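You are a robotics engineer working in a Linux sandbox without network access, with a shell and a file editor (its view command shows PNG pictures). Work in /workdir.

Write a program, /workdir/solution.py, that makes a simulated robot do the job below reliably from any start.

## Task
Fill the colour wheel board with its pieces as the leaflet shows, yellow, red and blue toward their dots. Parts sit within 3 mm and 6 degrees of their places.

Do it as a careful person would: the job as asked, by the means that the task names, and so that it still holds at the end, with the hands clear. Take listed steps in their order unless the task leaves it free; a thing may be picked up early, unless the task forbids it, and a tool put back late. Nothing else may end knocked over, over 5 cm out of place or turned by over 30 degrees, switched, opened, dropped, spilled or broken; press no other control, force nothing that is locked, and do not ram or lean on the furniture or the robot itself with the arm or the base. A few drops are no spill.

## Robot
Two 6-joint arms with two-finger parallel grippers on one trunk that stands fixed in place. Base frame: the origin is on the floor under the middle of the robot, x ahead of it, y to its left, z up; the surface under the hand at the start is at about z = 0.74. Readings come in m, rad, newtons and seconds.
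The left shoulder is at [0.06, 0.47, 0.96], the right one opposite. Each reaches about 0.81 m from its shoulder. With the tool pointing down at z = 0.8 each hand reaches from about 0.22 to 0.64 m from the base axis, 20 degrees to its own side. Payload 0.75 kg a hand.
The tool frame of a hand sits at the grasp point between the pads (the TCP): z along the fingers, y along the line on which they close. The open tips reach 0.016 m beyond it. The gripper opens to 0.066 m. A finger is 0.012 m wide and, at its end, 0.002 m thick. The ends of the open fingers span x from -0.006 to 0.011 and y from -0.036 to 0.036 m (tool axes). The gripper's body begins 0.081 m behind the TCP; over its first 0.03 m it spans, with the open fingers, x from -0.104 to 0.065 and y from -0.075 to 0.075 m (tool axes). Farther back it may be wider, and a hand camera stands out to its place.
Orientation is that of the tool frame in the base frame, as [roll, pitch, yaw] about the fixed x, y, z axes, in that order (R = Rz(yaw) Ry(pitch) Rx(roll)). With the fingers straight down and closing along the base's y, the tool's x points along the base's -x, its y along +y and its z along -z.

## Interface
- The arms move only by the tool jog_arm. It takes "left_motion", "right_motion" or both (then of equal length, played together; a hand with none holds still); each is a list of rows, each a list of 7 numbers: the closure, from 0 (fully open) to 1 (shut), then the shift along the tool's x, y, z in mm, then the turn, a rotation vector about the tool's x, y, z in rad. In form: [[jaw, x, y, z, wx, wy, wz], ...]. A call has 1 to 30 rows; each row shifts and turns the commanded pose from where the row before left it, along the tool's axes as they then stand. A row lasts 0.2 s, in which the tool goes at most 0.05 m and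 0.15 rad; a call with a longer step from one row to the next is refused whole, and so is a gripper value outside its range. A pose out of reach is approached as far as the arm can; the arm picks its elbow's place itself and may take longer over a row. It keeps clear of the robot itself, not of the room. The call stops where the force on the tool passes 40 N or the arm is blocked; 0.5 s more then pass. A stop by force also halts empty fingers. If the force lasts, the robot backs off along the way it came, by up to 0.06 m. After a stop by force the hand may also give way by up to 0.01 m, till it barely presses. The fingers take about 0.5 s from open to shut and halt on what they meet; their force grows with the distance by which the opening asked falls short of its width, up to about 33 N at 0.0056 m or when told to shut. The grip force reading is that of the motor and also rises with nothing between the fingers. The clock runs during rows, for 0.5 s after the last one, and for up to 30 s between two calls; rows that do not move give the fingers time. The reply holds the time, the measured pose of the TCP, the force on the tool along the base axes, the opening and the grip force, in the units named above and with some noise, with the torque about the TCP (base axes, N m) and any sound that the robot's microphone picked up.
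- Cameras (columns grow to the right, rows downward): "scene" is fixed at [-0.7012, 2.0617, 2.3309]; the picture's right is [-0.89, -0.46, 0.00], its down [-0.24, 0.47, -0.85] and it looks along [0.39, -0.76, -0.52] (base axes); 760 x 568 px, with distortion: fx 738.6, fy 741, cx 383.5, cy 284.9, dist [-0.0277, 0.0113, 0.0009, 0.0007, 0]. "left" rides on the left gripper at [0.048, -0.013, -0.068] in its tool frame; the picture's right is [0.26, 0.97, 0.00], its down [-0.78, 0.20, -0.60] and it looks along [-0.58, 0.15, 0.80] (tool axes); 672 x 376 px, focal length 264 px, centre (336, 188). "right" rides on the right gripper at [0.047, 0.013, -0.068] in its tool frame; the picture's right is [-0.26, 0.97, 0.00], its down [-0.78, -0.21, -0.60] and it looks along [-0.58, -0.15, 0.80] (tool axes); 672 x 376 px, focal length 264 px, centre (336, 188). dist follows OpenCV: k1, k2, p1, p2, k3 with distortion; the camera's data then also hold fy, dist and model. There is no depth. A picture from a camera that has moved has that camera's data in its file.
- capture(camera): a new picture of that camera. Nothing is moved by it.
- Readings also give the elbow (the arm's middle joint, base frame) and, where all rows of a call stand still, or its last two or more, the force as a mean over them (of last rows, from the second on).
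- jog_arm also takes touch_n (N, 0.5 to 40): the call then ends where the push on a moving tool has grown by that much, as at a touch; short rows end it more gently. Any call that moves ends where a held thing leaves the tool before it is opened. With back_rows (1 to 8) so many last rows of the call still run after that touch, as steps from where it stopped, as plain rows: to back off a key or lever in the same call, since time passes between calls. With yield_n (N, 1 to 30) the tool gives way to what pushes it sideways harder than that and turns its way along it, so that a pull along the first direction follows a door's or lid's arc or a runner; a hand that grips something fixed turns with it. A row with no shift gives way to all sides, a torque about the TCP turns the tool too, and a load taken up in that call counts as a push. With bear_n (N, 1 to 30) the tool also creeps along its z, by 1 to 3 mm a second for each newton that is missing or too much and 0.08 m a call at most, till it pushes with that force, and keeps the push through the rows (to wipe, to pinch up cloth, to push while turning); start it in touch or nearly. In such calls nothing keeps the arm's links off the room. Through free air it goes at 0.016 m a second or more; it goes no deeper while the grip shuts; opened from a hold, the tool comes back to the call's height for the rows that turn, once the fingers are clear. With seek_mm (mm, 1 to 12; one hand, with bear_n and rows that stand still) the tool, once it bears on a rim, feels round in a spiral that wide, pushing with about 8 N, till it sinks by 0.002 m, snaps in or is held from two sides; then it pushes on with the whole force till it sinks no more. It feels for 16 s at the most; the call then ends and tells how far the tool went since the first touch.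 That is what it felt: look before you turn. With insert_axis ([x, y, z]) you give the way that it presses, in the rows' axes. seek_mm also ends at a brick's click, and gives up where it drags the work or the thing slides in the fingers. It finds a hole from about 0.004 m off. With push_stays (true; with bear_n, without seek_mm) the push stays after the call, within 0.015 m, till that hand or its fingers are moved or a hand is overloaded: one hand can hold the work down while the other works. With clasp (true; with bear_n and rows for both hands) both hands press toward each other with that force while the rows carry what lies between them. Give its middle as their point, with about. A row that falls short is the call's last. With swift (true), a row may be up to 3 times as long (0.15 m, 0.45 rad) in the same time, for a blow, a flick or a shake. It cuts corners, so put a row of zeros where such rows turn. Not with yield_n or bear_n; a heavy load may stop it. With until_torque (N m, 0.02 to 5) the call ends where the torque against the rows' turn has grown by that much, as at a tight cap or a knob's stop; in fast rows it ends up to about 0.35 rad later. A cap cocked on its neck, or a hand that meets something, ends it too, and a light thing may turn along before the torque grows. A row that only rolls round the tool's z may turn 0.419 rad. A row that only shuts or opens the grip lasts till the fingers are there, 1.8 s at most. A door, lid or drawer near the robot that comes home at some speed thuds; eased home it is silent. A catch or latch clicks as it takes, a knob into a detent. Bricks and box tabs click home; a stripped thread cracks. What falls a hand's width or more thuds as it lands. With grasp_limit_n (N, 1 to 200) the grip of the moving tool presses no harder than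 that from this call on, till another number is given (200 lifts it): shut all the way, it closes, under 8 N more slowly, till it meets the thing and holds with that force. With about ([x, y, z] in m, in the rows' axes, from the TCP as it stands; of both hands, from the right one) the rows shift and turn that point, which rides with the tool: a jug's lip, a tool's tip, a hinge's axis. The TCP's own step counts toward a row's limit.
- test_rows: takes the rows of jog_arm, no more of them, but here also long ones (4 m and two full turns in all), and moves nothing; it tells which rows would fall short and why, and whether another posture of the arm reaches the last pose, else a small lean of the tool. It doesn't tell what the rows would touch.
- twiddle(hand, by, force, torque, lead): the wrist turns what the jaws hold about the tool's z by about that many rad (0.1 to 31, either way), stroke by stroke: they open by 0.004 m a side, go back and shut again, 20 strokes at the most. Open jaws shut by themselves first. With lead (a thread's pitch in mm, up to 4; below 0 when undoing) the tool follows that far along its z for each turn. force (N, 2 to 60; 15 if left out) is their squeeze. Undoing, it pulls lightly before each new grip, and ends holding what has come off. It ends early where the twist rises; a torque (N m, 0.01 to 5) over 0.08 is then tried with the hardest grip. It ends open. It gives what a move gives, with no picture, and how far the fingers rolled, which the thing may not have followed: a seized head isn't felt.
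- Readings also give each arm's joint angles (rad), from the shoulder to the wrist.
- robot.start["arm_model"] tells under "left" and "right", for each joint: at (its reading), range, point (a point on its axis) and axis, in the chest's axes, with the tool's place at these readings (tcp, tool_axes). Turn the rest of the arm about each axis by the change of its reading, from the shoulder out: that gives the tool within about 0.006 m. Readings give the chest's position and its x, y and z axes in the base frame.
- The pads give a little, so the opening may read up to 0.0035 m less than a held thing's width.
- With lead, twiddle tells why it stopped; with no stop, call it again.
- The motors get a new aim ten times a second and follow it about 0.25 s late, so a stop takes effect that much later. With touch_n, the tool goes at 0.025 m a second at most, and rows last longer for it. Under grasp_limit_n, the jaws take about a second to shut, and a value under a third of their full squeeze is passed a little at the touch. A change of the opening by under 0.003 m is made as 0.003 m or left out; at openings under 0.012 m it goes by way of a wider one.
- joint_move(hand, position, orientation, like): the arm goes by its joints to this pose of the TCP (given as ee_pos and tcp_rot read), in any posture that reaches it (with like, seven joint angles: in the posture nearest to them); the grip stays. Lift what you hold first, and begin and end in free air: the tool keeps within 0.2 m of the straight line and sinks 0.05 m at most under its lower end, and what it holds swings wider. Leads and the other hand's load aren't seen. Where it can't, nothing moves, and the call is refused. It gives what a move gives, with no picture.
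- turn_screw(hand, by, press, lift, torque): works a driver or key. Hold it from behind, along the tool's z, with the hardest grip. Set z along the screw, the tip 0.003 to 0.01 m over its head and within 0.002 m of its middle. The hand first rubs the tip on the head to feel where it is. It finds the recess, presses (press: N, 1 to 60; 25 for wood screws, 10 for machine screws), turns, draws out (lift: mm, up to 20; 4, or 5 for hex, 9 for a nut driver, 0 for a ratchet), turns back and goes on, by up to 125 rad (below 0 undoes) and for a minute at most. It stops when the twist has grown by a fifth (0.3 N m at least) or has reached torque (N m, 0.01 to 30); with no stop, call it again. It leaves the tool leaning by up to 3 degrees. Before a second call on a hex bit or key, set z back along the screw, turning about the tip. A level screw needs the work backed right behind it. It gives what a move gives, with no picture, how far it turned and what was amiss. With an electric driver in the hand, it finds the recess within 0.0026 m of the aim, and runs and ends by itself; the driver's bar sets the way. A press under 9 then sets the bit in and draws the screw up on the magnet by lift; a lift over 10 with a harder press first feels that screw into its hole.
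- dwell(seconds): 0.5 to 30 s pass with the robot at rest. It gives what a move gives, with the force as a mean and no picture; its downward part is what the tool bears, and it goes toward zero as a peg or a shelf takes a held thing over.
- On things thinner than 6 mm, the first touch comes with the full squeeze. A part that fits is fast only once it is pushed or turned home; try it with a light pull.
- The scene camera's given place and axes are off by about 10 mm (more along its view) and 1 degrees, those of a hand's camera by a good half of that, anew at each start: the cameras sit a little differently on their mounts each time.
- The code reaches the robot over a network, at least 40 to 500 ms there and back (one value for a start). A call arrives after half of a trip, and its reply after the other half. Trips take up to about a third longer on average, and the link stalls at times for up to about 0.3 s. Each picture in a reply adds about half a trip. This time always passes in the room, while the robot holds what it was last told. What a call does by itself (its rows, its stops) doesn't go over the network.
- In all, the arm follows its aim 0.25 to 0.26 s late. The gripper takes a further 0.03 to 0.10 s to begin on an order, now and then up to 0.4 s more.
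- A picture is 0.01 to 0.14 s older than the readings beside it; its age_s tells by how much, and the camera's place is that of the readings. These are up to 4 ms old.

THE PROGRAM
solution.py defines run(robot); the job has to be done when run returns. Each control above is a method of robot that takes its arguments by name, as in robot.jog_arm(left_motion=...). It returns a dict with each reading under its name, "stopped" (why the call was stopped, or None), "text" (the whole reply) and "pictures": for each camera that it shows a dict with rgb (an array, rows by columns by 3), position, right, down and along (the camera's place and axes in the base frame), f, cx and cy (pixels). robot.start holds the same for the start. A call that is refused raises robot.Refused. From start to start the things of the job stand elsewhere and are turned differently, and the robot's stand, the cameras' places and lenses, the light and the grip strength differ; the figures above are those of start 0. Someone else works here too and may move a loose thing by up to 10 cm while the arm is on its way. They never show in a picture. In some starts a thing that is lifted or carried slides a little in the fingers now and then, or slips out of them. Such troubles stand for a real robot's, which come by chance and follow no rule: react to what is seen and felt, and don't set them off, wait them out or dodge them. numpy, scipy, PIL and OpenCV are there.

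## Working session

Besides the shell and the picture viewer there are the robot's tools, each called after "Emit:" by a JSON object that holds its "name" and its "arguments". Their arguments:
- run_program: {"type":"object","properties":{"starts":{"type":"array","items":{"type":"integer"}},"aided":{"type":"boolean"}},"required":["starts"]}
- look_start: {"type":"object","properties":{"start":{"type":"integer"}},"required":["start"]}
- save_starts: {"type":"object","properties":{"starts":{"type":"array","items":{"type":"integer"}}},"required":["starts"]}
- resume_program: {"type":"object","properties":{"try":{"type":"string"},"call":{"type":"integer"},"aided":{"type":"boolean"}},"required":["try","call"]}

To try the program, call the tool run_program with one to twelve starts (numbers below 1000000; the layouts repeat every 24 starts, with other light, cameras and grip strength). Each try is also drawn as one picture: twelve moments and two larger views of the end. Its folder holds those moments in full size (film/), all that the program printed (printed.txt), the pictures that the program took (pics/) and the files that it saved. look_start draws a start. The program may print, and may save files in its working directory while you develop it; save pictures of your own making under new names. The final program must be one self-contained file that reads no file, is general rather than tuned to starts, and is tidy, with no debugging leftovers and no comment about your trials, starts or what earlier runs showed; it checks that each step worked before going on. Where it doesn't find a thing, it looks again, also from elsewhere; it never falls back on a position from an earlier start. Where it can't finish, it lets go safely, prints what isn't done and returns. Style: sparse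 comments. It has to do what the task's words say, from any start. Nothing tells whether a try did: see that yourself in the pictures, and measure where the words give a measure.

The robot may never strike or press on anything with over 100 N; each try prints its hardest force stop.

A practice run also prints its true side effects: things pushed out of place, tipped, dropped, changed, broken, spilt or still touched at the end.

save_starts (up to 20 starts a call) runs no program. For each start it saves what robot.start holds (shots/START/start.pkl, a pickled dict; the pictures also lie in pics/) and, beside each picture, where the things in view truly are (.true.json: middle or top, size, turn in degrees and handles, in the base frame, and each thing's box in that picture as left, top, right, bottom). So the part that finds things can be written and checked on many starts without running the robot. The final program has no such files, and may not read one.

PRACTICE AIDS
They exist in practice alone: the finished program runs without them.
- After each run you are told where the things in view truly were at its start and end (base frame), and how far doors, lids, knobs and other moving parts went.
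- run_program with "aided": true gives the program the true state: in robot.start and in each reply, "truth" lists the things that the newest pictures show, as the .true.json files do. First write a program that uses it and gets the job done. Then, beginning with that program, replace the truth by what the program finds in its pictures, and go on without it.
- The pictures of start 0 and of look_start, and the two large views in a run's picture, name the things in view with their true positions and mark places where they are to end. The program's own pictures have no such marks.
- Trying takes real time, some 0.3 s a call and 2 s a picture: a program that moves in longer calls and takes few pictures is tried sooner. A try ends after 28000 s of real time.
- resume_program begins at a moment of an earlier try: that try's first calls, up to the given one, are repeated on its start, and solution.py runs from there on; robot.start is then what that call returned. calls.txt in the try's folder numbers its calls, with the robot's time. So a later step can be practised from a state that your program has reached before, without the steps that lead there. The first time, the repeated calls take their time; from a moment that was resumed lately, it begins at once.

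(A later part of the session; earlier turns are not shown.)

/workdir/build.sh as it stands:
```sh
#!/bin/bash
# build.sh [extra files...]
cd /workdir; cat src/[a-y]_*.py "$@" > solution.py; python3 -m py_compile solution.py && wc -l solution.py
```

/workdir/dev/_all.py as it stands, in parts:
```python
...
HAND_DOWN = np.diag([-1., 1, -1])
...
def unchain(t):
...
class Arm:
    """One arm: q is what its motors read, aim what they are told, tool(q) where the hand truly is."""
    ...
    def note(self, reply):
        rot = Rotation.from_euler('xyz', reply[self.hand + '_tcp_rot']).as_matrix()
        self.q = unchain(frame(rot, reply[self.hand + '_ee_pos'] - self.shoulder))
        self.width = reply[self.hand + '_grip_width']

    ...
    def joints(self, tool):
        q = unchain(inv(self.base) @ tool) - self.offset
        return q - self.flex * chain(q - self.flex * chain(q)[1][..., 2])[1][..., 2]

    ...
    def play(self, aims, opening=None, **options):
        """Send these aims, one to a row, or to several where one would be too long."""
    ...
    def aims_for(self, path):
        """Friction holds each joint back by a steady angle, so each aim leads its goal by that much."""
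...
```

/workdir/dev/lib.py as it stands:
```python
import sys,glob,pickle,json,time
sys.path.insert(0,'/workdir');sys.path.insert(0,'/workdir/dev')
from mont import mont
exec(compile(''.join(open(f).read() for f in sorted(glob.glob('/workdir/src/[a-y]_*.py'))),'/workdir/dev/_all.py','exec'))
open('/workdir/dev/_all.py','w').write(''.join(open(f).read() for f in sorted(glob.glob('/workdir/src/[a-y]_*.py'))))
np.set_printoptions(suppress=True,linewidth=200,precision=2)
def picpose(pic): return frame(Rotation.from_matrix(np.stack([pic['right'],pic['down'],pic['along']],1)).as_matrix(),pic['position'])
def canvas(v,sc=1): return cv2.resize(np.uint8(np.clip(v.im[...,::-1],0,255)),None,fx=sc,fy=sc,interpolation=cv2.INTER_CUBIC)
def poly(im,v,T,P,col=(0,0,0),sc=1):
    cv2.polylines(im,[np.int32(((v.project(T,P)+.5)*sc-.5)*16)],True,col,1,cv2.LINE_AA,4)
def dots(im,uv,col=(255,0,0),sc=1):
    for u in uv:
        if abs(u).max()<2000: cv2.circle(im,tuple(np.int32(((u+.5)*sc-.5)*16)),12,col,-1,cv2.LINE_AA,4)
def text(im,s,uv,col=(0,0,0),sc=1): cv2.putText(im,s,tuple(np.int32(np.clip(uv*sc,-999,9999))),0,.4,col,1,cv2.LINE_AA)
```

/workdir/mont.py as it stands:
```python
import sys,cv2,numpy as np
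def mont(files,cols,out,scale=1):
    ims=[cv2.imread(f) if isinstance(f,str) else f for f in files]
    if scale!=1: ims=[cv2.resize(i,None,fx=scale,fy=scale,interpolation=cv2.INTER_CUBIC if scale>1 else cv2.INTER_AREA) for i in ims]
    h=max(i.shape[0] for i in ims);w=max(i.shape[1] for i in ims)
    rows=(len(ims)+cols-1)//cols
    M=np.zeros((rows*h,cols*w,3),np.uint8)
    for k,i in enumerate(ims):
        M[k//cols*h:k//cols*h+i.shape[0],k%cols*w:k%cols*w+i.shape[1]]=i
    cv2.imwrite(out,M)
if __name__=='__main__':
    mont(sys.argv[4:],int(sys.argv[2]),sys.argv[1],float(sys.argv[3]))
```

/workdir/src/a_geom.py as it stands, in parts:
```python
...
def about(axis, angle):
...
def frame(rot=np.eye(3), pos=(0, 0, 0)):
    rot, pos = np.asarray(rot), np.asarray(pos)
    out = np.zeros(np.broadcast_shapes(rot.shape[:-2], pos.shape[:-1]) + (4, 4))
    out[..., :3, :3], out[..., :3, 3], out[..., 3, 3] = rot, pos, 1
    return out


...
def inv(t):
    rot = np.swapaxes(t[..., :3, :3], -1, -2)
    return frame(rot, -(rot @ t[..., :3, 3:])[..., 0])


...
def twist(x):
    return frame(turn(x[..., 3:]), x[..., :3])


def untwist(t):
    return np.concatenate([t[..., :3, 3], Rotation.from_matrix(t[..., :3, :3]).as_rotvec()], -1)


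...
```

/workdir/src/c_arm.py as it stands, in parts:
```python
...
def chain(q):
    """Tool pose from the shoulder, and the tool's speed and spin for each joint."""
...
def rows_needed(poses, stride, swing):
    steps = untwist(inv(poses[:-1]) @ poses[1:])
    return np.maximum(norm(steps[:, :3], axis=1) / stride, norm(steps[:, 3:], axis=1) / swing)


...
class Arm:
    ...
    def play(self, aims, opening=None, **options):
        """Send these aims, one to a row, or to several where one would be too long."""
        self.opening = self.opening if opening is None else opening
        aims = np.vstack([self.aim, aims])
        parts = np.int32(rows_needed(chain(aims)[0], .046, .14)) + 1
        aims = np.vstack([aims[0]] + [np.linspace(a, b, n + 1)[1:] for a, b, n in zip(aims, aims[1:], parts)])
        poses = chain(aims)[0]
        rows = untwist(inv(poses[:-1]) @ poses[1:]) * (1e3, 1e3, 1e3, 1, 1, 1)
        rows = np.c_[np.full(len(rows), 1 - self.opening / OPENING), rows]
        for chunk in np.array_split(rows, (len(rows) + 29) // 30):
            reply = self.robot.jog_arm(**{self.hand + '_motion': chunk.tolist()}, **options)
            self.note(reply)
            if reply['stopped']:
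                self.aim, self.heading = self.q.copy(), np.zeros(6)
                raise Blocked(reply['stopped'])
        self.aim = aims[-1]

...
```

Emit:
{"name": "run_program", "arguments": {"starts": [0,24], "aided": true}}

```text
start 0: the program crashed; ended at 0 s after 1 calls; force stops 0; side effects: none; picture: runs/008_start0/film.png
truly, at the start (base frame, m): yellow segment middle [0.341, 0.282, 0.752], turned 23.0 degrees; amber segment middle [0.29, 0.178, 0.753], turned 89.0 degrees; orange segment middle [0.425, 0.08, 0.752], turned 87.0 degrees; vermilion segment middle [0.315, -0.532, 0.753], turned 128.0 degrees; red segment middle [0.633, -0.383, 0.752], turned 105.0 degrees; magenta segment middle [0.339, -0.263, 0.753], turned -25.0 degrees; violet segment middle [0.281, -0.434, 0.752], turned 145.0 degrees; indigo segment middle [0.316, 0.343, 0.753], turned 170.0 degrees; blue segment middle [0.428, -0.258, 0.752], turned -168.0 degrees; turquoise segment middle [0.413, 0.196, 0.753], turned -111.0 degrees; green segment middle [0.462, -0.567, 0.752], turned -51.0 degrees; lime segment middle [0.331, 0.029, 0.753], turned 31.0 degrees; yellow kite middle [0.519, 0.2, 0.752], turned -87.0 degrees; red kite middle [0.476, 0.3, 0.752], turned 103.0 degrees; blue kite middle [0.506, 0.057, 0.752], turned -137.0 degrees; orange triangle middle [0.519, -0.424, 0.752], turned 4.0 degrees
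truly, at the end (base frame, m): yellow segment middle [0.341, 0.282, 0.752], turned 23.0 degrees; amber segment middle [0.29, 0.178, 0.753], turned 89.0 degrees; orange segment middle [0.425, 0.08, 0.752], turned 87.0 degrees; vermilion segment middle [0.315, -0.532, 0.753], turned 128.0 degrees; red segment middle [0.633, -0.383, 0.752], turned 105.0 degrees; magenta segment middle [0.339, -0.263, 0.753], turned -25.0 degrees; violet segment middle [0.281, -0.434, 0.752], turned 145.0 degrees; indigo segment middle [0.316, 0.343, 0.753], turned 170.0 degrees; blue segment middle [0.428, -0.258, 0.752], turned -168.0 degrees; turquoise segment middle [0.413, 0.196, 0.753], turned -111.0 degrees; green segment middle [0.462, -0.567, 0.752], turned -51.0 degrees; lime segment middle [0.331, 0.029, 0.753], turned 31.0 degrees; yellow kite middle [0.519, 0.2, 0.752], turned -87.0 degrees; red kite middle [0.476, 0.3, 0.752], turned 103.0 degrees; blue kite middle [0.506, 0.057, 0.752], turned -137.0 degrees; orange triangle middle [0.519, -0.424, 0.752], turned 4.0 degrees
calls 2 sim 0.0 real 0 cpu 0
Traceback (most recent call last):
  File "solution.py", line 664, in run
    try: _run(REC)
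         ~~~~^^^^^
  File "solution.py", line 613, in run
    go(L, [.33, .5, 1.04]); go(R, [.33, -.5, 1.04])
    ~~^^^^^^^^^^^^^^^^^^^^
  File "solution.py", line 612, in go
    a.play(a.aims_for([g, g])); return g
    ~~~~~~^^^^^^^^^^^^^^^^^^^^
  File "solution.py", line 589, in play
    reply = self.robot.jog_arm(**{self.hand + '_motion': chunk.tolist()}, **options)
  File "solution.py", line 646, in call
    try: r = getattr(s._r, name)(**kw)
             ~~~~~~~~~~~~~~~~~~~^^^^^^
Refused: row 1 steps farther than a row can; nothing moved

start 24: the program crashed; ended at 0 s after 1 calls; force stops 0; side effects: none; picture: runs/008_start24/film.png
truly, at the start (base frame, m): yellow segment middle [0.341, 0.282, 0.752], turned 23.0 degrees; amber segment middle [0.29, 0.178, 0.753], turned 89.0 degrees; orange segment middle [0.425, 0.08, 0.752], turned 87.0 degrees; vermilion segment middle [0.315, -0.532, 0.753], turned 128.0 degrees; red segment middle [0.633, -0.383, 0.752], turned 105.0 degrees; magenta segment middle [0.339, -0.263, 0.753], turned -25.0 degrees; violet segment middle [0.281, -0.434, 0.752], turned 145.0 degrees; indigo segment middle [0.316, 0.343, 0.753], turned 170.0 degrees; blue segment middle [0.428, -0.258, 0.752], turned -168.0 degrees; turquoise segment middle [0.413, 0.196, 0.753], turned -111.0 degrees; green segment middle [0.462, -0.567, 0.752], turned -51.0 degrees; lime segment middle [0.331, 0.029, 0.753], turned 31.0 degrees; yellow kite middle [0.519, 0.2, 0.752], turned -87.0 degrees; red kite middle [0.476, 0.3, 0.752], turned 103.0 degrees; blue kite middle [0.506, 0.057, 0.752], turned -137.0 degrees; orange triangle middle [0.519, -0.424, 0.752], turned 4.0 degrees
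truly, at the end (base frame, m): yellow segment middle [0.341, 0.282, 0.752], turned 23.0 degrees; amber segment middle [0.29, 0.178, 0.753], turned 89.0 degrees; orange segment middle [0.425, 0.08, 0.752], turned 87.0 degrees; vermilion segment middle [0.315, -0.532, 0.753], turned 128.0 degrees; red segment middle [0.633, -0.383, 0.752], turned 105.0 degrees; magenta segment middle [0.339, -0.263, 0.753], turned -25.0 degrees; violet segment middle [0.281, -0.434, 0.752], turned 145.0 degrees; indigo segment middle [0.316, 0.343, 0.753], turned 170.0 degrees; blue segment middle [0.428, -0.258, 0.752], turned -168.0 degrees; turquoise segment middle [0.413, 0.196, 0.753], turned -111.0 degrees; green segment middle [0.462, -0.567, 0.752], turned -51.0 degrees; lime segment middle [0.331, 0.029, 0.753], turned 31.0 degrees; yellow kite middle [0.519, 0.2, 0.752], turned -87.0 degrees; red kite middle [0.476, 0.3, 0.752], turned 103.0 degrees; blue kite middle [0.506, 0.057, 0.752], turned -137.0 degrees; orange triangle middle [0.519, -0.424, 0.752], turned 4.0 degrees
calls 2 sim 0.0 real 0 cpu 1
Traceback (most recent call last):
  File "solution.py", line 664, in run
    try: _run(REC)
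         ~~~~^^^^^
  File "solution.py", line 613, in run
    go(L, [.33, .5, 1.04]); go(R, [.33, -.5, 1.04])
    ~~^^^^^^^^^^^^^^^^^^^^
  File "solution.py", line 612, in go
    a.play(a.aims_for([g, g])); return g
    ~~~~~~^^^^^^^^^^^^^^^^^^^^
  File "solution.py", line 589, in play
    reply = self.robot.jog_arm(**{self.hand + '_motion': chunk.tolist()}, **options)
  File "solution.py", line 646, in call
    try: r = getattr(s._r, name)(**kw)
             ~~~~~~~~~~~~~~~~~~~^^^^^^
Refused: row 1 steps farther than a row can; nothing moved
```

```bash
cd /workdir && python3 - <<'E'
s=open('src/c_arm.py').read()
s=s.replace("""        parts = np.int32(rows_needed(chain(aims)[0], .046, .14)) + 1
        aims = np.vstack([aims[0]] + [np.linspace(a, b, n + 1)[1:] for a, b, n in zip(aims, aims[1:], parts)])
""","""        while (parts := np.int32(rows_needed(chain(aims)[0], .049, .147)) + 1).max() > 1:
            aims = np.vstack([aims[0]] + [np.linspace(a, b, n + 1)[1:] for a, b, n in zip(aims, aims[1:], parts)])
""")
open('src/c_arm.py','w').write(s)
E
./build.sh dev/x_land.py dev/z_log.py
```

```text
666 solution.py
```

Emit:
{"name": "run_program", "arguments": {"starts": [0], "aided": true}}

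```text
start 0: the program ran to its end; ended at 255 s after 114 calls; force stops 0; side effects: none; picture: runs/009_start0/film.png
truly, at the start (base frame, m): yellow segment middle [0.341, 0.282, 0.752], turned 23.0 degrees; amber segment middle [0.29, 0.178, 0.753], turned 89.0 degrees; orange segment middle [0.425, 0.08, 0.752], turned 87.0 degrees; vermilion segment middle [0.315, -0.532, 0.753], turned 128.0 degrees; red segment middle [0.633, -0.383, 0.752], turned 105.0 degrees; magenta segment middle [0.339, -0.263, 0.753], turned -25.0 degrees; violet segment middle [0.281, -0.434, 0.752], turned 145.0 degrees; indigo segment middle [0.316, 0.343, 0.753], turned 170.0 degrees; blue segment middle [0.428, -0.258, 0.752], turned -168.0 degrees; turquoise segment middle [0.413, 0.196, 0.753], turned -111.0 degrees; green segment middle [0.462, -0.567, 0.752], turned -51.0 degrees; lime segment middle [0.331, 0.029, 0.753], turned 31.0 degrees; yellow kite middle [0.519, 0.2, 0.752], turned -87.0 degrees; red kite middle [0.476, 0.3, 0.752], turned 103.0 degrees; blue kite middle [0.506, 0.057, 0.752], turned -137.0 degrees; orange triangle middle [0.519, -0.424, 0.752], turned 4.0 degrees
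truly, at the end (base frame, m): yellow segment middle [0.341, 0.282, 0.752], turned 23.0 degrees; amber segment middle [0.29, 0.178, 0.753], turned 89.0 degrees; orange segment middle [0.425, 0.08, 0.752], turned 87.0 degrees; vermilion segment middle [0.315, -0.532, 0.753], turned 128.0 degrees; red segment middle [0.633, -0.383, 0.752], turned 105.0 degrees; magenta segment middle [0.339, -0.263, 0.753], turned -25.0 degrees; violet segment middle [0.281, -0.434, 0.752], turned 145.0 degrees; indigo segment middle [0.316, 0.343, 0.753], turned 170.0 degrees; blue segment middle [0.428, -0.258, 0.752], turned -168.0 degrees; turquoise segment middle [0.413, 0.196, 0.753], turned -111.0 degrees; green segment middle [0.462, -0.567, 0.752], turned -51.0 degrees; lime segment middle [0.331, 0.029, 0.753], turned 31.0 degrees; yellow kite middle [0.519, 0.2, 0.752], turned -87.0 degrees; red kite middle [0.476, 0.3, 0.752], turned 103.0 degrees; blue kite middle [0.506, 0.057, 0.752], turned -137.0 degrees; orange triangle middle [0.519, -0.424, 0.752], turned 4.0 degrees
right 0 [-0.24 -2.36 18.5  11.83  0.08 -3.62] [ 0.25 -2.44 16.98 10.16  0.56 -2.91]
right 1 [3.43 7.18 3.65 9.39 2.52 7.63] [ 3.77  6.65 -0.06  8.34  1.21  8.14]
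right 2 [ 8.25  9.54 -0.78  9.48  6.69 11.49] [ 7.76  8.85 -1.15 10.62  6.11 10.83]
right 3 [ 2.76  3.03 15.66 14.26 -2.28 -2.13] [ 2.67  4.29 11.9  14.26  0.22 -2.24]
right 4 [ -3.09 -35.08  18.46   9.64 -11.1   -2.97] [ -2.89 -34.24  16.5    9.63 -10.    -4.78]
right 0 [ 1.7   7.14 -6.23 13.51 10.15 -1.58] [ 1.84  6.77 -5.87 13.39  8.17 -1.37]
right 1 [ -0.86  13.53 -16.09  14.58  10.23  -1.52] [ -0.73   8.03 -13.01  12.86   3.66  -3.88]
right 2 [ -2.43  -1.56  18.    15.32 -12.78  -3.72] [ -2.54  -2.35  18.47  15.34 -14.47  -3.81]
right 3 [ 2.14  4.06  5.51 13.51 -6.35  3.54] [ 2.09  1.86  6.74 13.53 -7.37  3.5 ]
right 4 [ -3.03 -15.96   5.97  11.5   -5.07  -1.8 ] [ -2.54 -15.28   4.32   9.97  -3.09  -0.47]
left 0 [ 2.29 14.07  2.25  1.99  7.5   2.29] [ 2.53 13.54  1.58  0.85  7.05  2.69]
left 1 [ 5.43  4.97 21.25 -1.   -5.3   9.19] [ 5.24  3.48 22.4  -1.03 -8.57  8.  ]
left 2 [ 0.71  7.45 10.53  1.77  3.89  4.56] [0.41 8.34 6.49 1.47 4.82 4.31]
left 3 [ 3.28 13.49  5.07  3.27  2.07  6.2 ] [ 2.73 11.69  6.83  4.27  0.    5.53]
left 4 [ 1.   -3.99 10.29 -0.69 -8.74  1.16] [ 0.47 -4.61 10.82  0.98 -9.77  0.43]
left 0 [  6.06  -4.59  24.39  -0.63 -13.69   7.12] [  6.01  -3.76  21.08  -1.94 -11.21   6.1 ]
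left 1 [ 4.99 10.86 -4.94 -5.67 15.12  6.87] [ 4.68 11.03 -7.32 -5.47 15.34  6.48]
left 2 [  5.06 -10.49  27.26  -4.28  -9.56   7.15] [  4.77 -10.45  25.83  -4.78  -8.18   6.32]
left 3 [ 2.54  6.76 10.41 -0.39 -2.49  0.11] [ 2.5   6.69  9.19 -0.37 -2.19  0.07]
left 4 [ -2.    -9.91   4.85   1.68 -12.29  -2.53] [ -1.91  -9.26   3.92   1.61 -11.02  -2.41]
calls 115 sim 254.4 real 213 cpu 1
```

```bash
cd /workdir && cat > dev/t5.py <<'E'
from lib import *
O=pickle.load(open(sys.argv[1],'rb'))
G={}
for h,p,m,end,q in O: G.setdefault((m,h,tuple(p)),[]).append(np.r_[(end-q)*1000,(chain(q)[0][:3,3]-chain(end)[0][:3,3])@about(2,q[0])*1000])
np.set_printoptions(precision=1)
for k in sorted(G): print(k[0],k[1][0],np.mean(G[k],0),np.std(G[k],0,ddof=1))
E
python3 dev/t5.py runs/009_start0/land.pkl
```

```text
0 l [ 0.8 11.2  9.2  1.2  1.6  2.8  3.7 -0.7  9. ] [ 1.7  8.2 13.1  1.3  6.5  3.7  1.2  1.2  1.2]
0 l [ 2.8 10.2  3.8  2.  -0.7  2.3  1.8 -2.2  8.3] [ 2.4  9.9 14.   3.   9.4  4.9  0.8  1.2  2.5]
0 r [-0.5  5.2  0.5 12.2  7.1 -1.5  2.1 -2.1  3.1] [ 1.7  5.9 12.5  1.5  5.   4.   1.6  1.   1. ]
0 r [  3.    9.5 -12.2  13.3   8.9   1.   -0.2  -4.2   2.5] [3.  3.7 5.7 3.7 3.2 4.2 0.9 1.7 1.7]
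1 l [ 3.   7.4 18.  -0.  -5.8  5.3  3.9 -1.7  9.5] [3.2 4.9 7.6 3.4 3.9 2.9 0.9 1.5 1.6]
1 l [ 4.5  9.2  2.1 -3.6  2.5  6.1  1.9 -2.4  7.2] [ 2.2  4.3 11.9  4.1 11.9  4.3  1.1  1.3  0.9]
1 r [ 3.1 -0.6 17.8 12.  -5.2  3.5  3.2 -4.1  4.9] [ 0.6 10.7 18.1  2.6  9.   3.4  1.6  0.3  1. ]
1 r [  2.7  10.2 -12.4  13.8  10.1   1.9   0.1  -4.    3. ] [ 2.6  5.4 11.2  2.   2.3  2.6  1.6  1.6  1.1]
2 l [ 2.2  9.  10.6  2.3  2.3  5.7  3.9 -1.7  8.2] [ 2.   9.  12.   2.2  4.4  2.6  1.3  1.5  1.6]
2 l [ 4.1  6.3 13.6 -1.1 -6.4  5.5  2.5 -2.6  8.9] [ 2.6 13.1 13.4  3.   4.4  4.7  1.   1.4  4.3]
2 r [ 2.   3.2  8.9 10.3  0.5  3.   2.6 -3.2  4.5] [ 5.2 11.6 25.   1.7 13.5  6.3  2.3  2.7  2.3]
2 r [ 2.3  2.8  8.8 13.2 -4.7  3.2  1.4 -3.7  4.9] [ 4.   7.2 15.4  3.9  9.2  5.9  1.2  2.2  1.1]
3 l [ 4.8 16.2 -1.3  1.7  3.2  7.2  2.  -3.1  8.8] [ 1.9  9.4 19.6  3.4 10.   2.5  1.9  0.6  0.7]
3 l [ 3.3  9.1  9.7  0.3 -2.8  3.2  2.6 -2.2  9.7] [2.  4.5 7.2 2.3 4.1 3.6 0.5 1.1 1.1]
3 r [ 1.4  4.8  4.6 14.3  0.7 -2.6  1.8 -3.6  4.1] [ 2.2  4.5 11.4  0.5  2.8  1.8  1.8  1.3  1.7]
3 r [ 1.9  7.3 -1.9 14.2  0.8  2.9  0.5 -3.5  4.2] [1.6 3.6 7.8 1.3 6.8 4.4 0.3 0.9 0.6]
4 l [ 0.8 -1.9  2.1 -1.7 -5.5  0.3 -0.8 -0.1 -0.5] [0.8 2.6 9.1 2.1 3.6 1.1 1.2 0.9 1.6]
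4 l [ -0.2 -12.4   2.7   0.2  -7.4  -2.2  -1.9   0.1  -8. ] [ 1.4  6.  10.9  1.   9.3  2.   0.7  0.8  3.7]
4 r [ -3.3 -17.5  -0.1   9.4  -3.5  -3.7  -2.4   0.  -10. ] [ 0.4 11.8 18.   0.7 11.   2.2  1.6  0.3  5.3]
4 r [  0.2 -21.2  -2.5   9.4  -5.3   0.2  -3.6  -1.6 -15.8] [ 2.5  6.5 13.1  1.5  5.4  1.8  2.7  1.5  8.2]
```

```bash
cd /workdir && cat >> dev/lib.py <<'E'
def load(run):
    L=pickle.load(open(f'/workdir/runs/{run}/log.pkl','rb'))
    for n,kw,r in L:
        if isinstance(r,dict):
            for p in (r.get('pictures') or {}).values():
                if np.ndim(p['rgb'])<3: p['rgb']=cv2.imdecode(p['rgb'],1)
    return L
E
cat > dev/t6.py <<'E'
from lib import *
L=load('009_start0')
class R: start=L[0][2]
A={h:Arm(R,h) for h in('left','right')}
C={h:chain(A[h].aim)[0] for h in A}
np.set_printoptions(precision=1)
for k,(n,kw,r) in enumerate(L[1:],1):
    h=[x for x in A if x+'_motion' in kw][0];a=A[h]
    for row in kw[h+'_motion']: C[h]=C[h]@twist(np.array(row[1:])*(1e-3,1e-3,1e-3,1,1,1))
    a.note(r);aim=unchain(C[h]);j=np.array(r[h+'_joint angles'])[[0,1,3,4,5,6]]*((1,1,1,1,1,1) if h=='right' else (-1,1,1,-1,1,-1))
    if 3<k<30: print(k,h[0],len(kw[h+'_motion']),np.round(aim[[1,2,4]],3),(aim-a.q)*1000,(j-a.q)*1000,r[h+'_contact_force'],r['time'])
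print(L[10][2]['text'])
E
python3 dev/t6.py
```

```text
4 r 6 [0.9 0.8 1.4] [  4.5   8.3 -30.5  10.5  25.7   6.2] [ 0.4  4.3 -7.4  0.5  3.   0.1] [-11.9, -19.4, -1.9] 11.2
5 r 6 [0.9 0.8 1.4] [-0.2 -2.4 18.5 11.8  0.1 -3.6] [ 0.4  3.  -3.   1.2  1.3 -2. ] [2.5, 1.7, 3.2] 13.2
6 r 1 [0.9 0.8 1.4] [ 0.3 -2.4 17.  10.2  0.6 -2.9] [ 0.9  2.9 -4.5 -0.5  1.8 -1.3] [2.3, 1.4, 3.1] 14.2
7 r 6 [0.9 0.8 1.4] [3.4 7.2 3.7 9.4 2.5 7.6] [ 0.5  3.5 -3.7  0.8  2.1 -0.5] [3.2, 3.0, 3.0] 16.2
8 r 1 [0.9 0.8 1.4] [ 3.8  6.6 -0.1  8.3  1.2  8.1] [ 0.8  3.  -2.4 -0.3  0.8  0. ] [3.3, 4.5, 2.8] 17.3
9 r 6 [0.9 0.8 1.4] [ 8.2  9.5 -0.8  9.5  6.7 11.5] [-0.5  2.8 -3.1 -0.8  1.5  1.2] [3.5, 3.4, 3.4] 19.3
10 r 1 [0.9 0.8 1.4] [ 7.8  8.8 -1.1 10.6  6.1 10.8] [-1.   2.1 -3.5  0.3  0.9  0.5] [2.6, 2.9, 2.9] 20.3
11 r 7 [0.9 0.8 1.4] [ 2.8  3.  15.7 14.3 -2.3 -2.1] [-0.1  2.4 -2.7  2.1  0.4 -1.7] [1.5, 2.9, 3.5] 22.5
12 r 1 [0.9 0.8 1.4] [ 2.7  4.3 11.9 14.3  0.2 -2.2] [-0.2  3.7 -6.5  2.1  4.9 -1.8] [1.9, 1.5, 1.9] 23.5
13 r 14 [0.9 0.8 1.4] [ -3.1 -35.1  18.5   9.6 -11.1  -3. ] [ 0.1  4.2 -5.9  0.2  1.1  0.1] [12.2, 17.7, 0.5] 27.2
14 r 1 [0.9 0.8 1.4] [ -2.9 -34.2  16.5   9.6 -10.   -4.8] [ 0.3  5.  -5.9  0.2  2.2 -1.7] [10.6, 17.4, 0.6] 28.2
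15 r 5 [0.9 0.8 1.4] [ 0.6  9.6 -8.2 14.  11.5  4. ] [-0.1  2.8 -3.7  1.6  1.3 -0.5] [2.4, 4.5, 3.0] 30.0
16 r 6 [0.9 0.8 1.4] [  2.6 -16.3  44.3  15.5 -18.2   4.7] [-0.6  0.9  0.   0.4 -2.8 -0.1] [3.4, 3.1, 2.7] 32.0
17 r 6 [0.9 0.8 1.4] [  2.3  -6.8  37.9  10.7 -16.2  -1.7] [ 0.6  1.3 -1.9  0.3  0.3  0.1] [1.4, 1.9, 2.4] 34.0
18 r 7 [0.9 0.8 1.4] [ 2.3 -0.2  9.9 14.2  0.2 -1.2] [-0.6  2.7 -1.9  0.7  0.3 -2.3] [-1.9, -3.7, 2.0] 36.3
19 r 14 [0.9 0.8 1.4] [ -3.8 -12.   -9.1   8.9   3.5  -6.3] [-0.   3.1 -4.1  0.1  1.1 -1.2] [-2.6, -4.7, -0.1] 39.9
20 r 5 [0.9 0.8 1.4] [-3.   3.4 -0.5 12.5  9.5 -5.2] [ 0.4  4.3 -5.8  0.   2.2 -1.3] [3.1, 4.4, 2.8] 41.7
21 r 6 [0.9 0.8 1.4] [ 2.6  3.9 13.6 12.2 -1.8  0.9] [ 0.1  3.7 -3.7 -0.2  0.5 -0.5] [2.5, 3.4, 2.9] 43.7
22 r 6 [0.9 0.8 1.4] [ -4.4  16.4 -20.2  12.4  15.   -2. ] [ 0.1  3.6 -4.8  0.2  3.  -0.8] [-2.8, -3.9, 1.3] 45.8
23 r 7 [0.9 0.8 1.4] [-1.9  6.   3.5 13.7  0.5 -5.2] [ 0.9  2.2 -2.6  0.6  0.1  0.2] [0.5, -0.5, 2.6] 48.0
24 r 14 [0.9 0.8 1.4] [ -2.9 -10.3  10.9   8.7 -14.4  -1.1] [-0.3  3.8 -4.8  1.2  0.6 -1.1] [-12.2, -17.6, -3.5] 51.6
25 r 5 [0.9 0.8 1.4] [ 0.5 10.2 -7.9 10.5  7.4 -1.4] [ 0.7  4.4 -2.5  1.   1.7 -0.2] [-2.6, -3.9, 2.1] 53.4
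26 r 6 [0.9 0.8 1.4] [ 3.7  2.9  9.7 10.9 -3.3  0.6] [-0.8  1.3 -1.9  1.3 -1.8 -0.9] [1.4, 1.0, 3.1] 55.4
27 r 6 [0.9 0.8 1.4] [ 1.8 -6.2 18.9  8.6 -3.3  4.3] [ 0.1  3.7 -6.5  1.3  3.3 -0.1] [-0.5, -2.0, 1.8] 57.5
28 r 7 [0.9 0.8 1.4] [  2.4  10.4 -10.8  15.    4.5  -1.9] [-0.2  2.4 -4.2  2.1  1.5 -0.9] [-6.5, -9.7, 0.5] 59.7
29 r 14 [0.9 0.8 1.4] [ -3.2 -12.4 -20.8  10.1   8.2  -4.7] [-1.   6.3 -8.8  0.9  3.2 -1.6] [7.1, 9.3, 0.1] 63.3
time: 20.3
left_ee_pos: [0.3255, 0.4982, 1.0425]
left_tcp_rot: [-3.124, 0.028, -3.136]
left_contact_force: [4.8, 0.0, 1.2]
left_mean force: [4.75, 0.15, 0.66]
left_wrist_torque: [0.03, 0.1, -0.02]
left_grip_width: 0.0659
left_grasp_force: 0.0
left_joint angles: [-0.12, -0.319, 0.0, 1.962, 0.021, 1.473, -0.119]
left_elbow: [0.0231, 0.4651, 1.264]
right_ee_pos: [0.3803, -0.0042, 0.8566]
right_tcp_rot: [-3.126, -0.002, -3.136]
right_contact_force: [2.6, 2.9, 2.9]
right_mean force: [2.51, 3.01, 3.56]
right_wrist_torque: [0.1, -0.13, 0.03]
right_grip_width: 0.0659
right_grasp_force: 0.0
right_joint angles: [0.97, 0.895, 0.0, 0.824, -0.007, 1.436, 0.967]
right_elbow: [0.2132, -0.2459, 1.1008]
right joints allow a turn about the tool's z of: [2.094, -4.014]
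chest position: [0.0001, 0.0001, 0.9599]
chest axes: [[1.0, 0.0, 0.0], [0.0, 1.0, 0.0], [0.0, 0.0, 1.0]]
```

```bash
cd /workdir && cat > dev/t7.py <<'E'
from lib import *
O=pickle.load(open('runs/009_start0/land.pkl','rb'))
G={}
for h,p,m,end,q in O:
    if m<4: G.setdefault((h,tuple(p)),[]).append((m,end,q))
np.set_printoptions(precision=1)
for k in list(G)[:2]:
    T0=chain(G[k][0][1])[0]
    print(k)
    for m,e,q in G[k]:
        a,b=chain(e)[0],chain(q)[0]
        f=lambda T:np.r_[T[:3,3]-T0[:3,3],Rotation.from_matrix(T[:3,:3]@T0[:3,:3].T).as_rotvec()]*1000
        print(m,f(a),f(b),f(b)-f(a))
E
python3 dev/t7.py; cat runs/009_start0/calls.txt | sed -n 5,8p | cut -c1-600
```

```text
('right', (0.38, 0, 0.86))
0 [0. 0. 0. 0. 0. 0.] [  4.2   2.3   4.1   6.8 -18.8  -1.7] [  4.2   2.3   4.1   6.8 -18.8  -1.7]
1 [-0.8  0.4 -2.2 -2.1  1.3 -4.1] [  3.5   0.1   2.9   3.9 -13.8   1.5] [  4.4  -0.4   5.1   5.9 -15.1   5.6]
2 [ -2.3  -0.7  -3.4 -10.7   4.4   0.9] [  4.3  -2.6   1.7  -3.1 -11.8   5.5] [  6.6  -1.9   5.1   7.6 -16.3   4.6]
3 [-1.   0.7 -2.4 -1.8  3.1 -0.8] [  4.7   1.3   3.9   3.8 -17.8  -3.7] [  5.7   0.6   6.3   5.7 -20.9  -2.9]
0 [-2.6  1.3  0.6 -1.1  2.8  2. ] [  0.7   0.6   3.5   1.9 -15.8   7.5] [  3.3  -0.7   3.    3.  -18.6   5.5]
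1 [-2.8 -0.  -3.4 -8.8  6.3 -3.6] [  4.    1.9   0.4  -9.1 -11.8   0.6] [  6.8   1.9   3.8  -0.3 -18.1   4.2]
2 [ 1.4 -0.4 -1.6 -1.5 -1.7 -1.1] [  7.1   2.    5.7   4.8 -18.8  -3.7] [  5.7   2.3   7.4   6.3 -17.1  -2.6]
3 [-1.2  0.1 -3.1 -3.4  3.3 -2.3] [  3.5  -0.2  -0.4  -3.2 -13.8  -3.6] [  4.8  -0.3   2.8   0.3 -17.1  -1.3]
0 [-1.2  1.8  1.5  1.4 -3.6  1.9] [  0.6   3.1   3.3   4.9 -20.8   1.5] [  1.8   1.3   1.8   3.4 -17.2  -0.4]
1 [ 1.4 -0.8 -1.7 -0.5 -0.  -6.8] [  6.5  -0.2   4.5   5.8 -18.8  -6.7] [  5.1   0.6   6.2   6.3 -18.8   0.1]
2 [-1.8  0.3 -0.7 -5.5 -0.3  4.2] [ -2.    0.1   2.6  -3.1 -16.8   8.5] [ -0.2  -0.2   3.3   2.4 -16.5   4.3]
3 [ 0.8 -0.8 -1.1 -0.9  1.1 -5.5] [  3.   -0.4   3.3  -0.2 -15.8  -6.7] [  2.2   0.4   4.4   0.7 -16.9  -1.2]
0 [-1.6 -1.2 -2.6 -7.3  7.2 -1.3] [ 0.7 -2.   0.7 -5.1 -6.8 -1.6] [  2.3  -0.8   3.4   2.1 -14.   -0.3]
1 [-0.7  0.4 -1.4 -1.8  2.4 -2.1] [  3.9  -0.3   3.1  -0.2 -11.8  -3.7] [  4.6  -0.7   4.5   1.7 -14.2  -1.6]
2 [-0.1 -0.2 -0.4 -3.2  0.4 -3.4] [  4.    1.    1.6  -0.1 -11.8   0.3] [  4.1   1.2   2.1   3.1 -12.2   3.7]
3 [-2.9  0.2 -0.5 -5.2  3.8  2.6] [  0.3  -2.8   2.2 -10.1 -10.8   0.6] [  3.2  -3.    2.7  -4.9 -14.6  -2. ]
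('right', (0.42, 0.1, 0.86))
0 [0. 0. 0. 0. 0. 0.] [  3.4  -0.8   3.3   2.7 -16.5  -0.9] [  3.4  -0.8   3.3   2.7 -16.5  -0.9]
1 [ 1.2 -2.  -2.6 -5.6  1.7 -4.2] [  2.5  -3.3   1.1  -6.3 -13.9  -2.2] [  1.3  -1.2   3.8  -0.7 -15.7   2. ]
2 [ 0.1 -1.1 -1.8 -5.7  1.5  0.5] [  1.7  -0.2   3.   -9.6 -11.8   1.8] [  1.6   0.9   4.8  -4.  -13.4   1.3]
3 [ 4.  -2.2 -2.7 -1.   0.5 -5.3] [  7.3  -3.7   1.6  -6.3 -13.9  -2.2] [  3.3  -1.5   4.3  -5.3 -14.4   3.1]
0 [ 1.4  0.2 -0.3  4.6  0.6 -5.6] [  4.   -1.9   4.1   3.1 -17.8  -6.4] [  2.6  -2.1   4.4  -1.5 -18.4  -0.7]
1 [ 1.6 -3.7 -5.5 -9.9  8.9 -5.6] [  5.6  -5.9  -2.  -11.7  -9.4  -4.7] [  4.   -2.2   3.5  -1.8 -18.3   0.8]
2 [ 2.6 -2.4 -1.1 -3.8 -2.3 -2. ] [  5.8  -4.1   4.6  -5.6 -18.5   0.9] [  3.2  -1.7   5.7  -1.8 -16.2   2.8]
3 [-0.1 -1.9 -1.5 -4.5  7.3 -5.3] [ 1.9 -3.2  3.1 -5.6 -9.1 -4.9] [  2.   -1.2   4.7  -1.1 -16.4   0.4]
0 [ 2.1 -1.2 -1.4 -0.1 -0.2 -6.3] [  4.6  -3.4   0.   -4.9 -11.7  -2.8] [  2.5  -2.2   1.4  -4.8 -11.5   3.5]
1 [ 2.6 -1.5 -1.2  0.6  0.4 -3.1] [  8.2  -2.6   2.1   4.4 -17.6  -2.9] [  5.6  -1.1   3.3   3.8 -18.    0.2]
2 [ 4.4 -3.  -0.5 -2.1 -1.7 -5.7] [  9.9  -5.7   2.8  -2.1 -16.6  -2.3] [  5.5  -2.7   3.3   0.1 -15.    3.5]
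3 [-0.6 -0.7 -1.4 -3.7  2.2  1.9] [  3.3  -2.4   1.9  -5.4 -16.5   7.8] [  3.9  -1.7   3.3  -1.8 -18.7   5.9]
0 [ 3.4 -2.9 -0.7 -3.8  1.8 -6.5] [  8.5  -7.4   0.1  -7.9 -10.8  -8.3] [  5.1  -4.4   0.8  -4.1 -12.6  -1.8]
1 [-0.5  0.1  0.2  1.2  3.6 -1.7] [  2.4  -3.8   1.6  -3.9 -10.2   0.1] [  2.9  -3.9   1.4  -5.1 -13.9   1.8]
2 [ 1.1 -1.8 -0.5 -3.7  3.1 -2.6] [  6.4  -1.5   5.1  -5.5 -16.5  -0.2] [  5.2   0.3   5.7  -1.9 -19.7   2.4]
3 [ 3.8 -3.1 -0.6 -1.2  0.8 -6.4] [  7.7  -4.6   4.   -4.6 -15.   -4.3] [  3.9  -1.5   4.7  -3.4 -15.8   2.1]
5 13.2 s jog_arm
6 14.2 s jog_arm
7 16.2 s jog_arm
8 17.3 s jog_arm
```

```bash
cd /workdir && cat > dev/x_step.py <<'E'

def run(robot):
    L, R = Arm(robot, 'left'), Arm(robot, 'right')
    def go(a, p, yaw=0, tilt=0):
        g = a.joints(frame(about(2, yaw) @ about(1, tilt) @ HAND_DOWN, p))
        a.play(a.aims_for([g, g])); return g
    go(L, [.33, .5, 1.04]); a = R
    for name, step, n, rows in (('roll', (0, 0, 0, 0, 0, .05), 8, 1), ('y.5', (0, .0005, 0, 0, 0, 0), 16, 1), ('y4', (0, .004, 0, 0, 0, 0), 12, 1),
                          ('z.5', (0, 0, .0005, 0, 0, 0), 16, 1), ('z4', (0, 0, .004, 0, 0, 0), 12, 1), ('x.5', (.0005, 0, 0, 0, 0, 0), 16, 1), ('x4', (.004, 0, 0, 0, 0, 0), 12, 1),
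                          ('xyz slow', (.0004, .0004, .0004, 0, 0, 0), 12, 10)):
        go(a, [.55, -.47, .95]); s = np.array(step, float)
        T = chain(a.aim)[0] @ twist(s / norm(s) * .03); a.play([unchain(T)] * 2)
        for k in range(n):
            P = [T := T @ twist(s) for _ in range(rows)]
            a.play(unchain(np.array(P + [T] * 2)))
    go(a, [.55, -.47, .95])
E
./build.sh dev/x_step.py dev/z_log.py; cat > dev/t6.py <<'E'
from lib import *
L=load(sys.argv[1])
class R: start=L[0][2]
A={h:Arm(R,h) for h in('left','right')}
C={h:chain(A[h].aim)[0] for h in A}
np.set_printoptions(precision=1);prev=None;out=[]
for k,(n,kw,r) in enumerate(L[1:],1):
    h=[x for x in A if x+'_motion' in kw][0];a=A[h]
    for row in kw[h+'_motion']: C[h]=C[h]@twist(np.array(row[1:])*(1e-3,1e-3,1e-3,1,1,1))
    a.note(r);key=tuple(np.round(kw[h+'_motion'][0][1:],3)+0.)
    if key!=prev: out.append((key,[]))
    prev=key;out[-1][1].append(np.r_[untwist(inv(C[h])@chain(a.q)[0])*1000,r[h+'_mean force'] if h+'_mean force' in r else [0]*3])
for key,v in out:
    if len(v)>5:
        print(np.array(key));v=np.array(v)
        for j,nm in enumerate('x y z rx ry rz Fx Fy Fz'.split()):
            if nm not in('rx','Fy','Fz'): print('  ',nm,' '.join(f'{x:.1f}' for x in v[:,j]))
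E
```

```text
655 solution.py
```

Emit:
{"name": "run_program", "arguments": {"starts": [0], "aided": true}}

```text
start 0: the program ran to its end; ended at 197 s after 122 calls; force stops 0; side effects: none; picture: runs/010_start0/film.png
truly, at the start (base frame, m): yellow segment middle [0.341, 0.282, 0.752], turned 23.0 degrees; amber segment middle [0.29, 0.178, 0.753], turned 89.0 degrees; orange segment middle [0.425, 0.08, 0.752], turned 87.0 degrees; vermilion segment middle [0.315, -0.532, 0.753], turned 128.0 degrees; red segment middle [0.633, -0.383, 0.752], turned 105.0 degrees; magenta segment middle [0.339, -0.263, 0.753], turned -25.0 degrees; violet segment middle [0.281, -0.434, 0.752], turned 145.0 degrees; indigo segment middle [0.316, 0.343, 0.753], turned 170.0 degrees; blue segment middle [0.428, -0.258, 0.752], turned -168.0 degrees; turquoise segment middle [0.413, 0.196, 0.753], turned -111.0 degrees; green segment middle [0.462, -0.567, 0.752], turned -51.0 degrees; lime segment middle [0.331, 0.029, 0.753], turned 31.0 degrees; yellow kite middle [0.519, 0.2, 0.752], turned -87.0 degrees; red kite middle [0.476, 0.3, 0.752], turned 103.0 degrees; blue kite middle [0.506, 0.057, 0.752], turned -137.0 degrees; orange triangle middle [0.519, -0.424, 0.752], turned 4.0 degrees
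truly, at the end (base frame, m): yellow segment middle [0.341, 0.282, 0.752], turned 23.0 degrees; amber segment middle [0.29, 0.178, 0.753], turned 89.0 degrees; orange segment middle [0.425, 0.08, 0.752], turned 87.0 degrees; vermilion segment middle [0.315, -0.532, 0.753], turned 128.0 degrees; red segment middle [0.633, -0.383, 0.752], turned 105.0 degrees; violet segment middle [0.281, -0.434, 0.752], turned 145.0 degrees; indigo segment middle [0.316, 0.343, 0.753], turned 170.0 degrees; blue segment middle [0.428, -0.258, 0.752], turned -168.0 degrees; turquoise segment middle [0.413, 0.196, 0.753], turned -111.0 degrees; green segment middle [0.462, -0.567, 0.752], turned -51.0 degrees; lime segment middle [0.331, 0.029, 0.753], turned 31.0 degrees; yellow kite middle [0.519, 0.2, 0.752], turned -87.0 degrees; red kite middle [0.476, 0.3, 0.752], turned 103.0 degrees; blue kite middle [0.506, 0.057, 0.752], turned -137.0 degrees; orange triangle middle [0.519, -0.424, 0.752], turned 4.0 degrees; green triangle middle [0.508, -0.269, 0.752], turned 76.0 degrees
calls 123 sim 196.9 real 164 cpu 1
```

```bash
cd /workdir && python3 dev/t6.py 010_start0
```

```text
[0.  0.  0.  0.  0.  0.1]
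   x 1.6 1.5 1.3 0.5 0.2 0.1 0.1 0.1
   y 0.9 0.8 0.7 0.6 0.7 0.7 0.6 0.6
   z -2.7 -2.7 -2.6 -2.5 -2.3 -2.1 -1.9 -1.7
   ry 6.0 4.8 5.7 3.5 3.3 3.0 2.7 2.4
   rz -5.4 -1.4 -4.4 -5.4 -1.5 -4.5 -5.5 -3.5
   Fx -12.5 -9.6 -10.5 -2.5 -1.6 1.9 1.8 2.9
[0.  0.5 0.  0.  0.  0. ]
   x 0.8 0.9 0.8 0.5 0.9 0.9 0.8 0.6 0.6 0.6 0.7 0.6 0.4 0.3 0.3 0.3
   y 0.8 0.5 0.1 -0.2 0.3 -0.1 -0.6 -0.2 -0.6 -1.0 -0.3 -0.7 -0.1 -0.5 -0.9 -0.8
   z 11.7 11.1 10.7 10.1 10.0 9.7 9.5 9.1 9.0 8.8 8.7 8.3 7.8 7.5 7.3 7.3
   ry 24.0 24.0 22.0 22.0 21.0 21.0 21.0 19.0 19.0 19.0 17.0 17.0 15.0 15.0 15.0 15.0
   rz 0.1 0.1 0.1 0.1 0.1 0.1 0.1 0.1 0.1 0.1 0.1 0.1 0.1 0.1 0.1 0.1
   Fx 5.3 2.2 0.2 1.6 4.6 4.8 4.8 5.9 4.8 3.7 -1.8 -0.8 -1.6 -1.4 5.0 5.6
[0. 4. 0. 0. 0. 0.]
   x 1.6 1.4 1.3 0.9 1.1 1.2 0.9 1.0 0.5 0.4 -0.1 -0.4
   y 0.3 -0.2 -0.6 -1.5 -0.8 -0.9 -2.4 -1.6 -2.0 -1.1 -1.2 -1.9
   z -1.8 -1.7 -2.0 -1.7 -2.2 -2.4 -0.9 -0.4 -1.0 -1.6 -1.1 -0.8
   ry -3.7 -3.7 -3.7 -1.7 -1.7 -3.7 -1.7 -1.7 -3.7 -3.7 -3.7 -3.7
   rz -1.5 -1.5 -1.5 0.6 -1.4 -1.5 -1.4 0.6 -1.5 -1.5 -1.5 0.5
   Fx -15.9 -16.8 -13.6 -16.6 -15.5 -11.9 -15.3 -15.7 -16.8 -16.3 -14.2 -16.7
[0.  0.  0.5 0.  0.  0. ]
   x 0.3 0.1 0.1 0.2 0.1 0.3 0.3 0.3 0.0 0.1 0.1 -0.4 -0.2 -0.0 0.1 -0.4
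   y 0.4 0.4 0.3 0.2 0.0 0.0 0.0 0.0 0.0 0.0 0.0 0.0 0.1 0.3 0.4 0.2
   z 2.4 2.0 1.6 1.3 2.3 2.0 1.6 1.3 0.7 0.4 0.1 -0.2 -0.3 -0.4 -0.6 -0.7
   ry 6.9 6.9 6.9 6.9 4.9 4.9 4.9 4.9 3.9 3.9 3.9 1.9 1.9 1.9 1.9 -0.1
   rz 2.3 2.3 2.3 2.3 2.4 2.4 2.4 2.4 1.2 1.2 1.2 1.2 1.2 1.2 1.2 1.4
   Fx 7.4 3.1 2.4 2.0 9.5 3.5 2.4 2.9 4.2 2.7 5.8 7.6 6.7 5.6 5.7 7.1
[0. 0. 4. 0. 0. 0.]
   x -1.4 -2.2 -1.2 -1.7 -2.6 -2.7 -2.4 -2.8 -2.9 -2.7 -2.8 -2.7
   y 0.6 0.7 0.3 0.4 0.4 0.5 0.6 0.8 0.7 0.8 0.9 0.9
   z -6.1 -6.7 -5.6 -4.5 -5.3 -7.5 -7.3 -7.0 -7.5 -6.8 -5.9 -5.5
   ry -6.0 -8.0 -6.0 -6.0 -6.0 -8.0 -8.0 -6.0 -8.0 -8.0 -8.0 -6.0
   rz -2.8 -2.8 -2.8 -2.8 -2.8 -2.8 -2.8 -2.8 -2.8 -2.8 -2.8 -2.8
   Fx 4.1 4.3 1.8 4.0 2.0 4.1 4.0 2.0 4.1 4.1 3.7 3.7
[0.5 0.  0.  0.  0.  0. ]
   x -1.1 -1.4 -1.1 -0.3 -0.7 -1.0 -1.0 -1.3 -1.3 -1.6 -1.0 -1.3 -0.8 -0.5 -0.8 -0.0
   y 2.0 1.9 1.5 1.2 1.1 1.0 0.9 0.8 0.9 0.8 0.7 0.8 0.7 0.6 0.6 0.6
   z 11.5 11.3 10.3 10.9 10.8 10.8 10.9 10.9 10.5 10.5 10.9 10.8 10.9 11.1 11.1 10.9
   ry 25.0 25.0 25.0 25.0 25.0 25.0 25.0 25.0 25.0 25.0 25.0 25.0 25.0 27.0 25.0 26.0
   rz 1.5 1.5 1.5 1.5 1.5 1.5 1.5 1.5 1.5 1.5 1.5 1.5 1.5 1.5 1.5 1.5
   Fx 15.9 15.0 16.5 16.3 15.4 13.9 16.0 14.8 15.8 14.5 16.3 15.0 16.0 15.9 15.1 15.2
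[4. 0. 0. 0. 0. 0.]
   x -0.5 -1.9 -1.1 -1.1 -0.6 -0.7 -0.6 -0.7 -1.0 -1.1 -1.1 -0.4
   y 0.6 0.6 0.6 0.6 0.7 0.6 0.9 0.9 0.6 0.6 0.7 0.6
   z 10.7 10.8 9.8 10.4 9.7 9.3 9.9 8.9 8.9 8.5 7.8 8.2
   ry 25.0 25.0 25.0 24.0 24.0 24.0 24.0 22.0 22.0 22.0 22.0 22.0
   rz 2.7 2.7 2.6 2.6 2.6 2.6 2.6 2.7 2.7 2.7 2.7 2.7
   Fx 16.1 16.2 15.8 16.2 15.2 15.4 15.1 15.0 14.5 14.5 14.3 14.2
[0.4 0.4 0.4 0.  0.  0. ]
   x -0.2 -0.7 0.6 0.1 -1.0 -0.1 -0.3 0.2 -0.4 0.4 0.3 0.0
   y -1.4 -1.1 -0.8 0.2 -0.7 -0.2 -0.2 -0.8 -0.1 0.1 -0.6 0.2
   z 11.0 11.2 12.1 11.0 10.7 10.1 9.9 9.8 9.3 8.6 8.8 8.6
   ry 25.0 25.0 27.0 26.0 26.0 24.0 24.0 26.0 24.0 24.0 22.0 22.0
   rz -1.3 0.7 -1.3 -1.3 0.7 -1.3 -1.3 0.7 0.7 -1.3 0.7 0.7
   Fx 15.9 16.4 16.4 16.3 15.8 15.2 15.7 15.2 14.9 14.4 14.6 13.8
```

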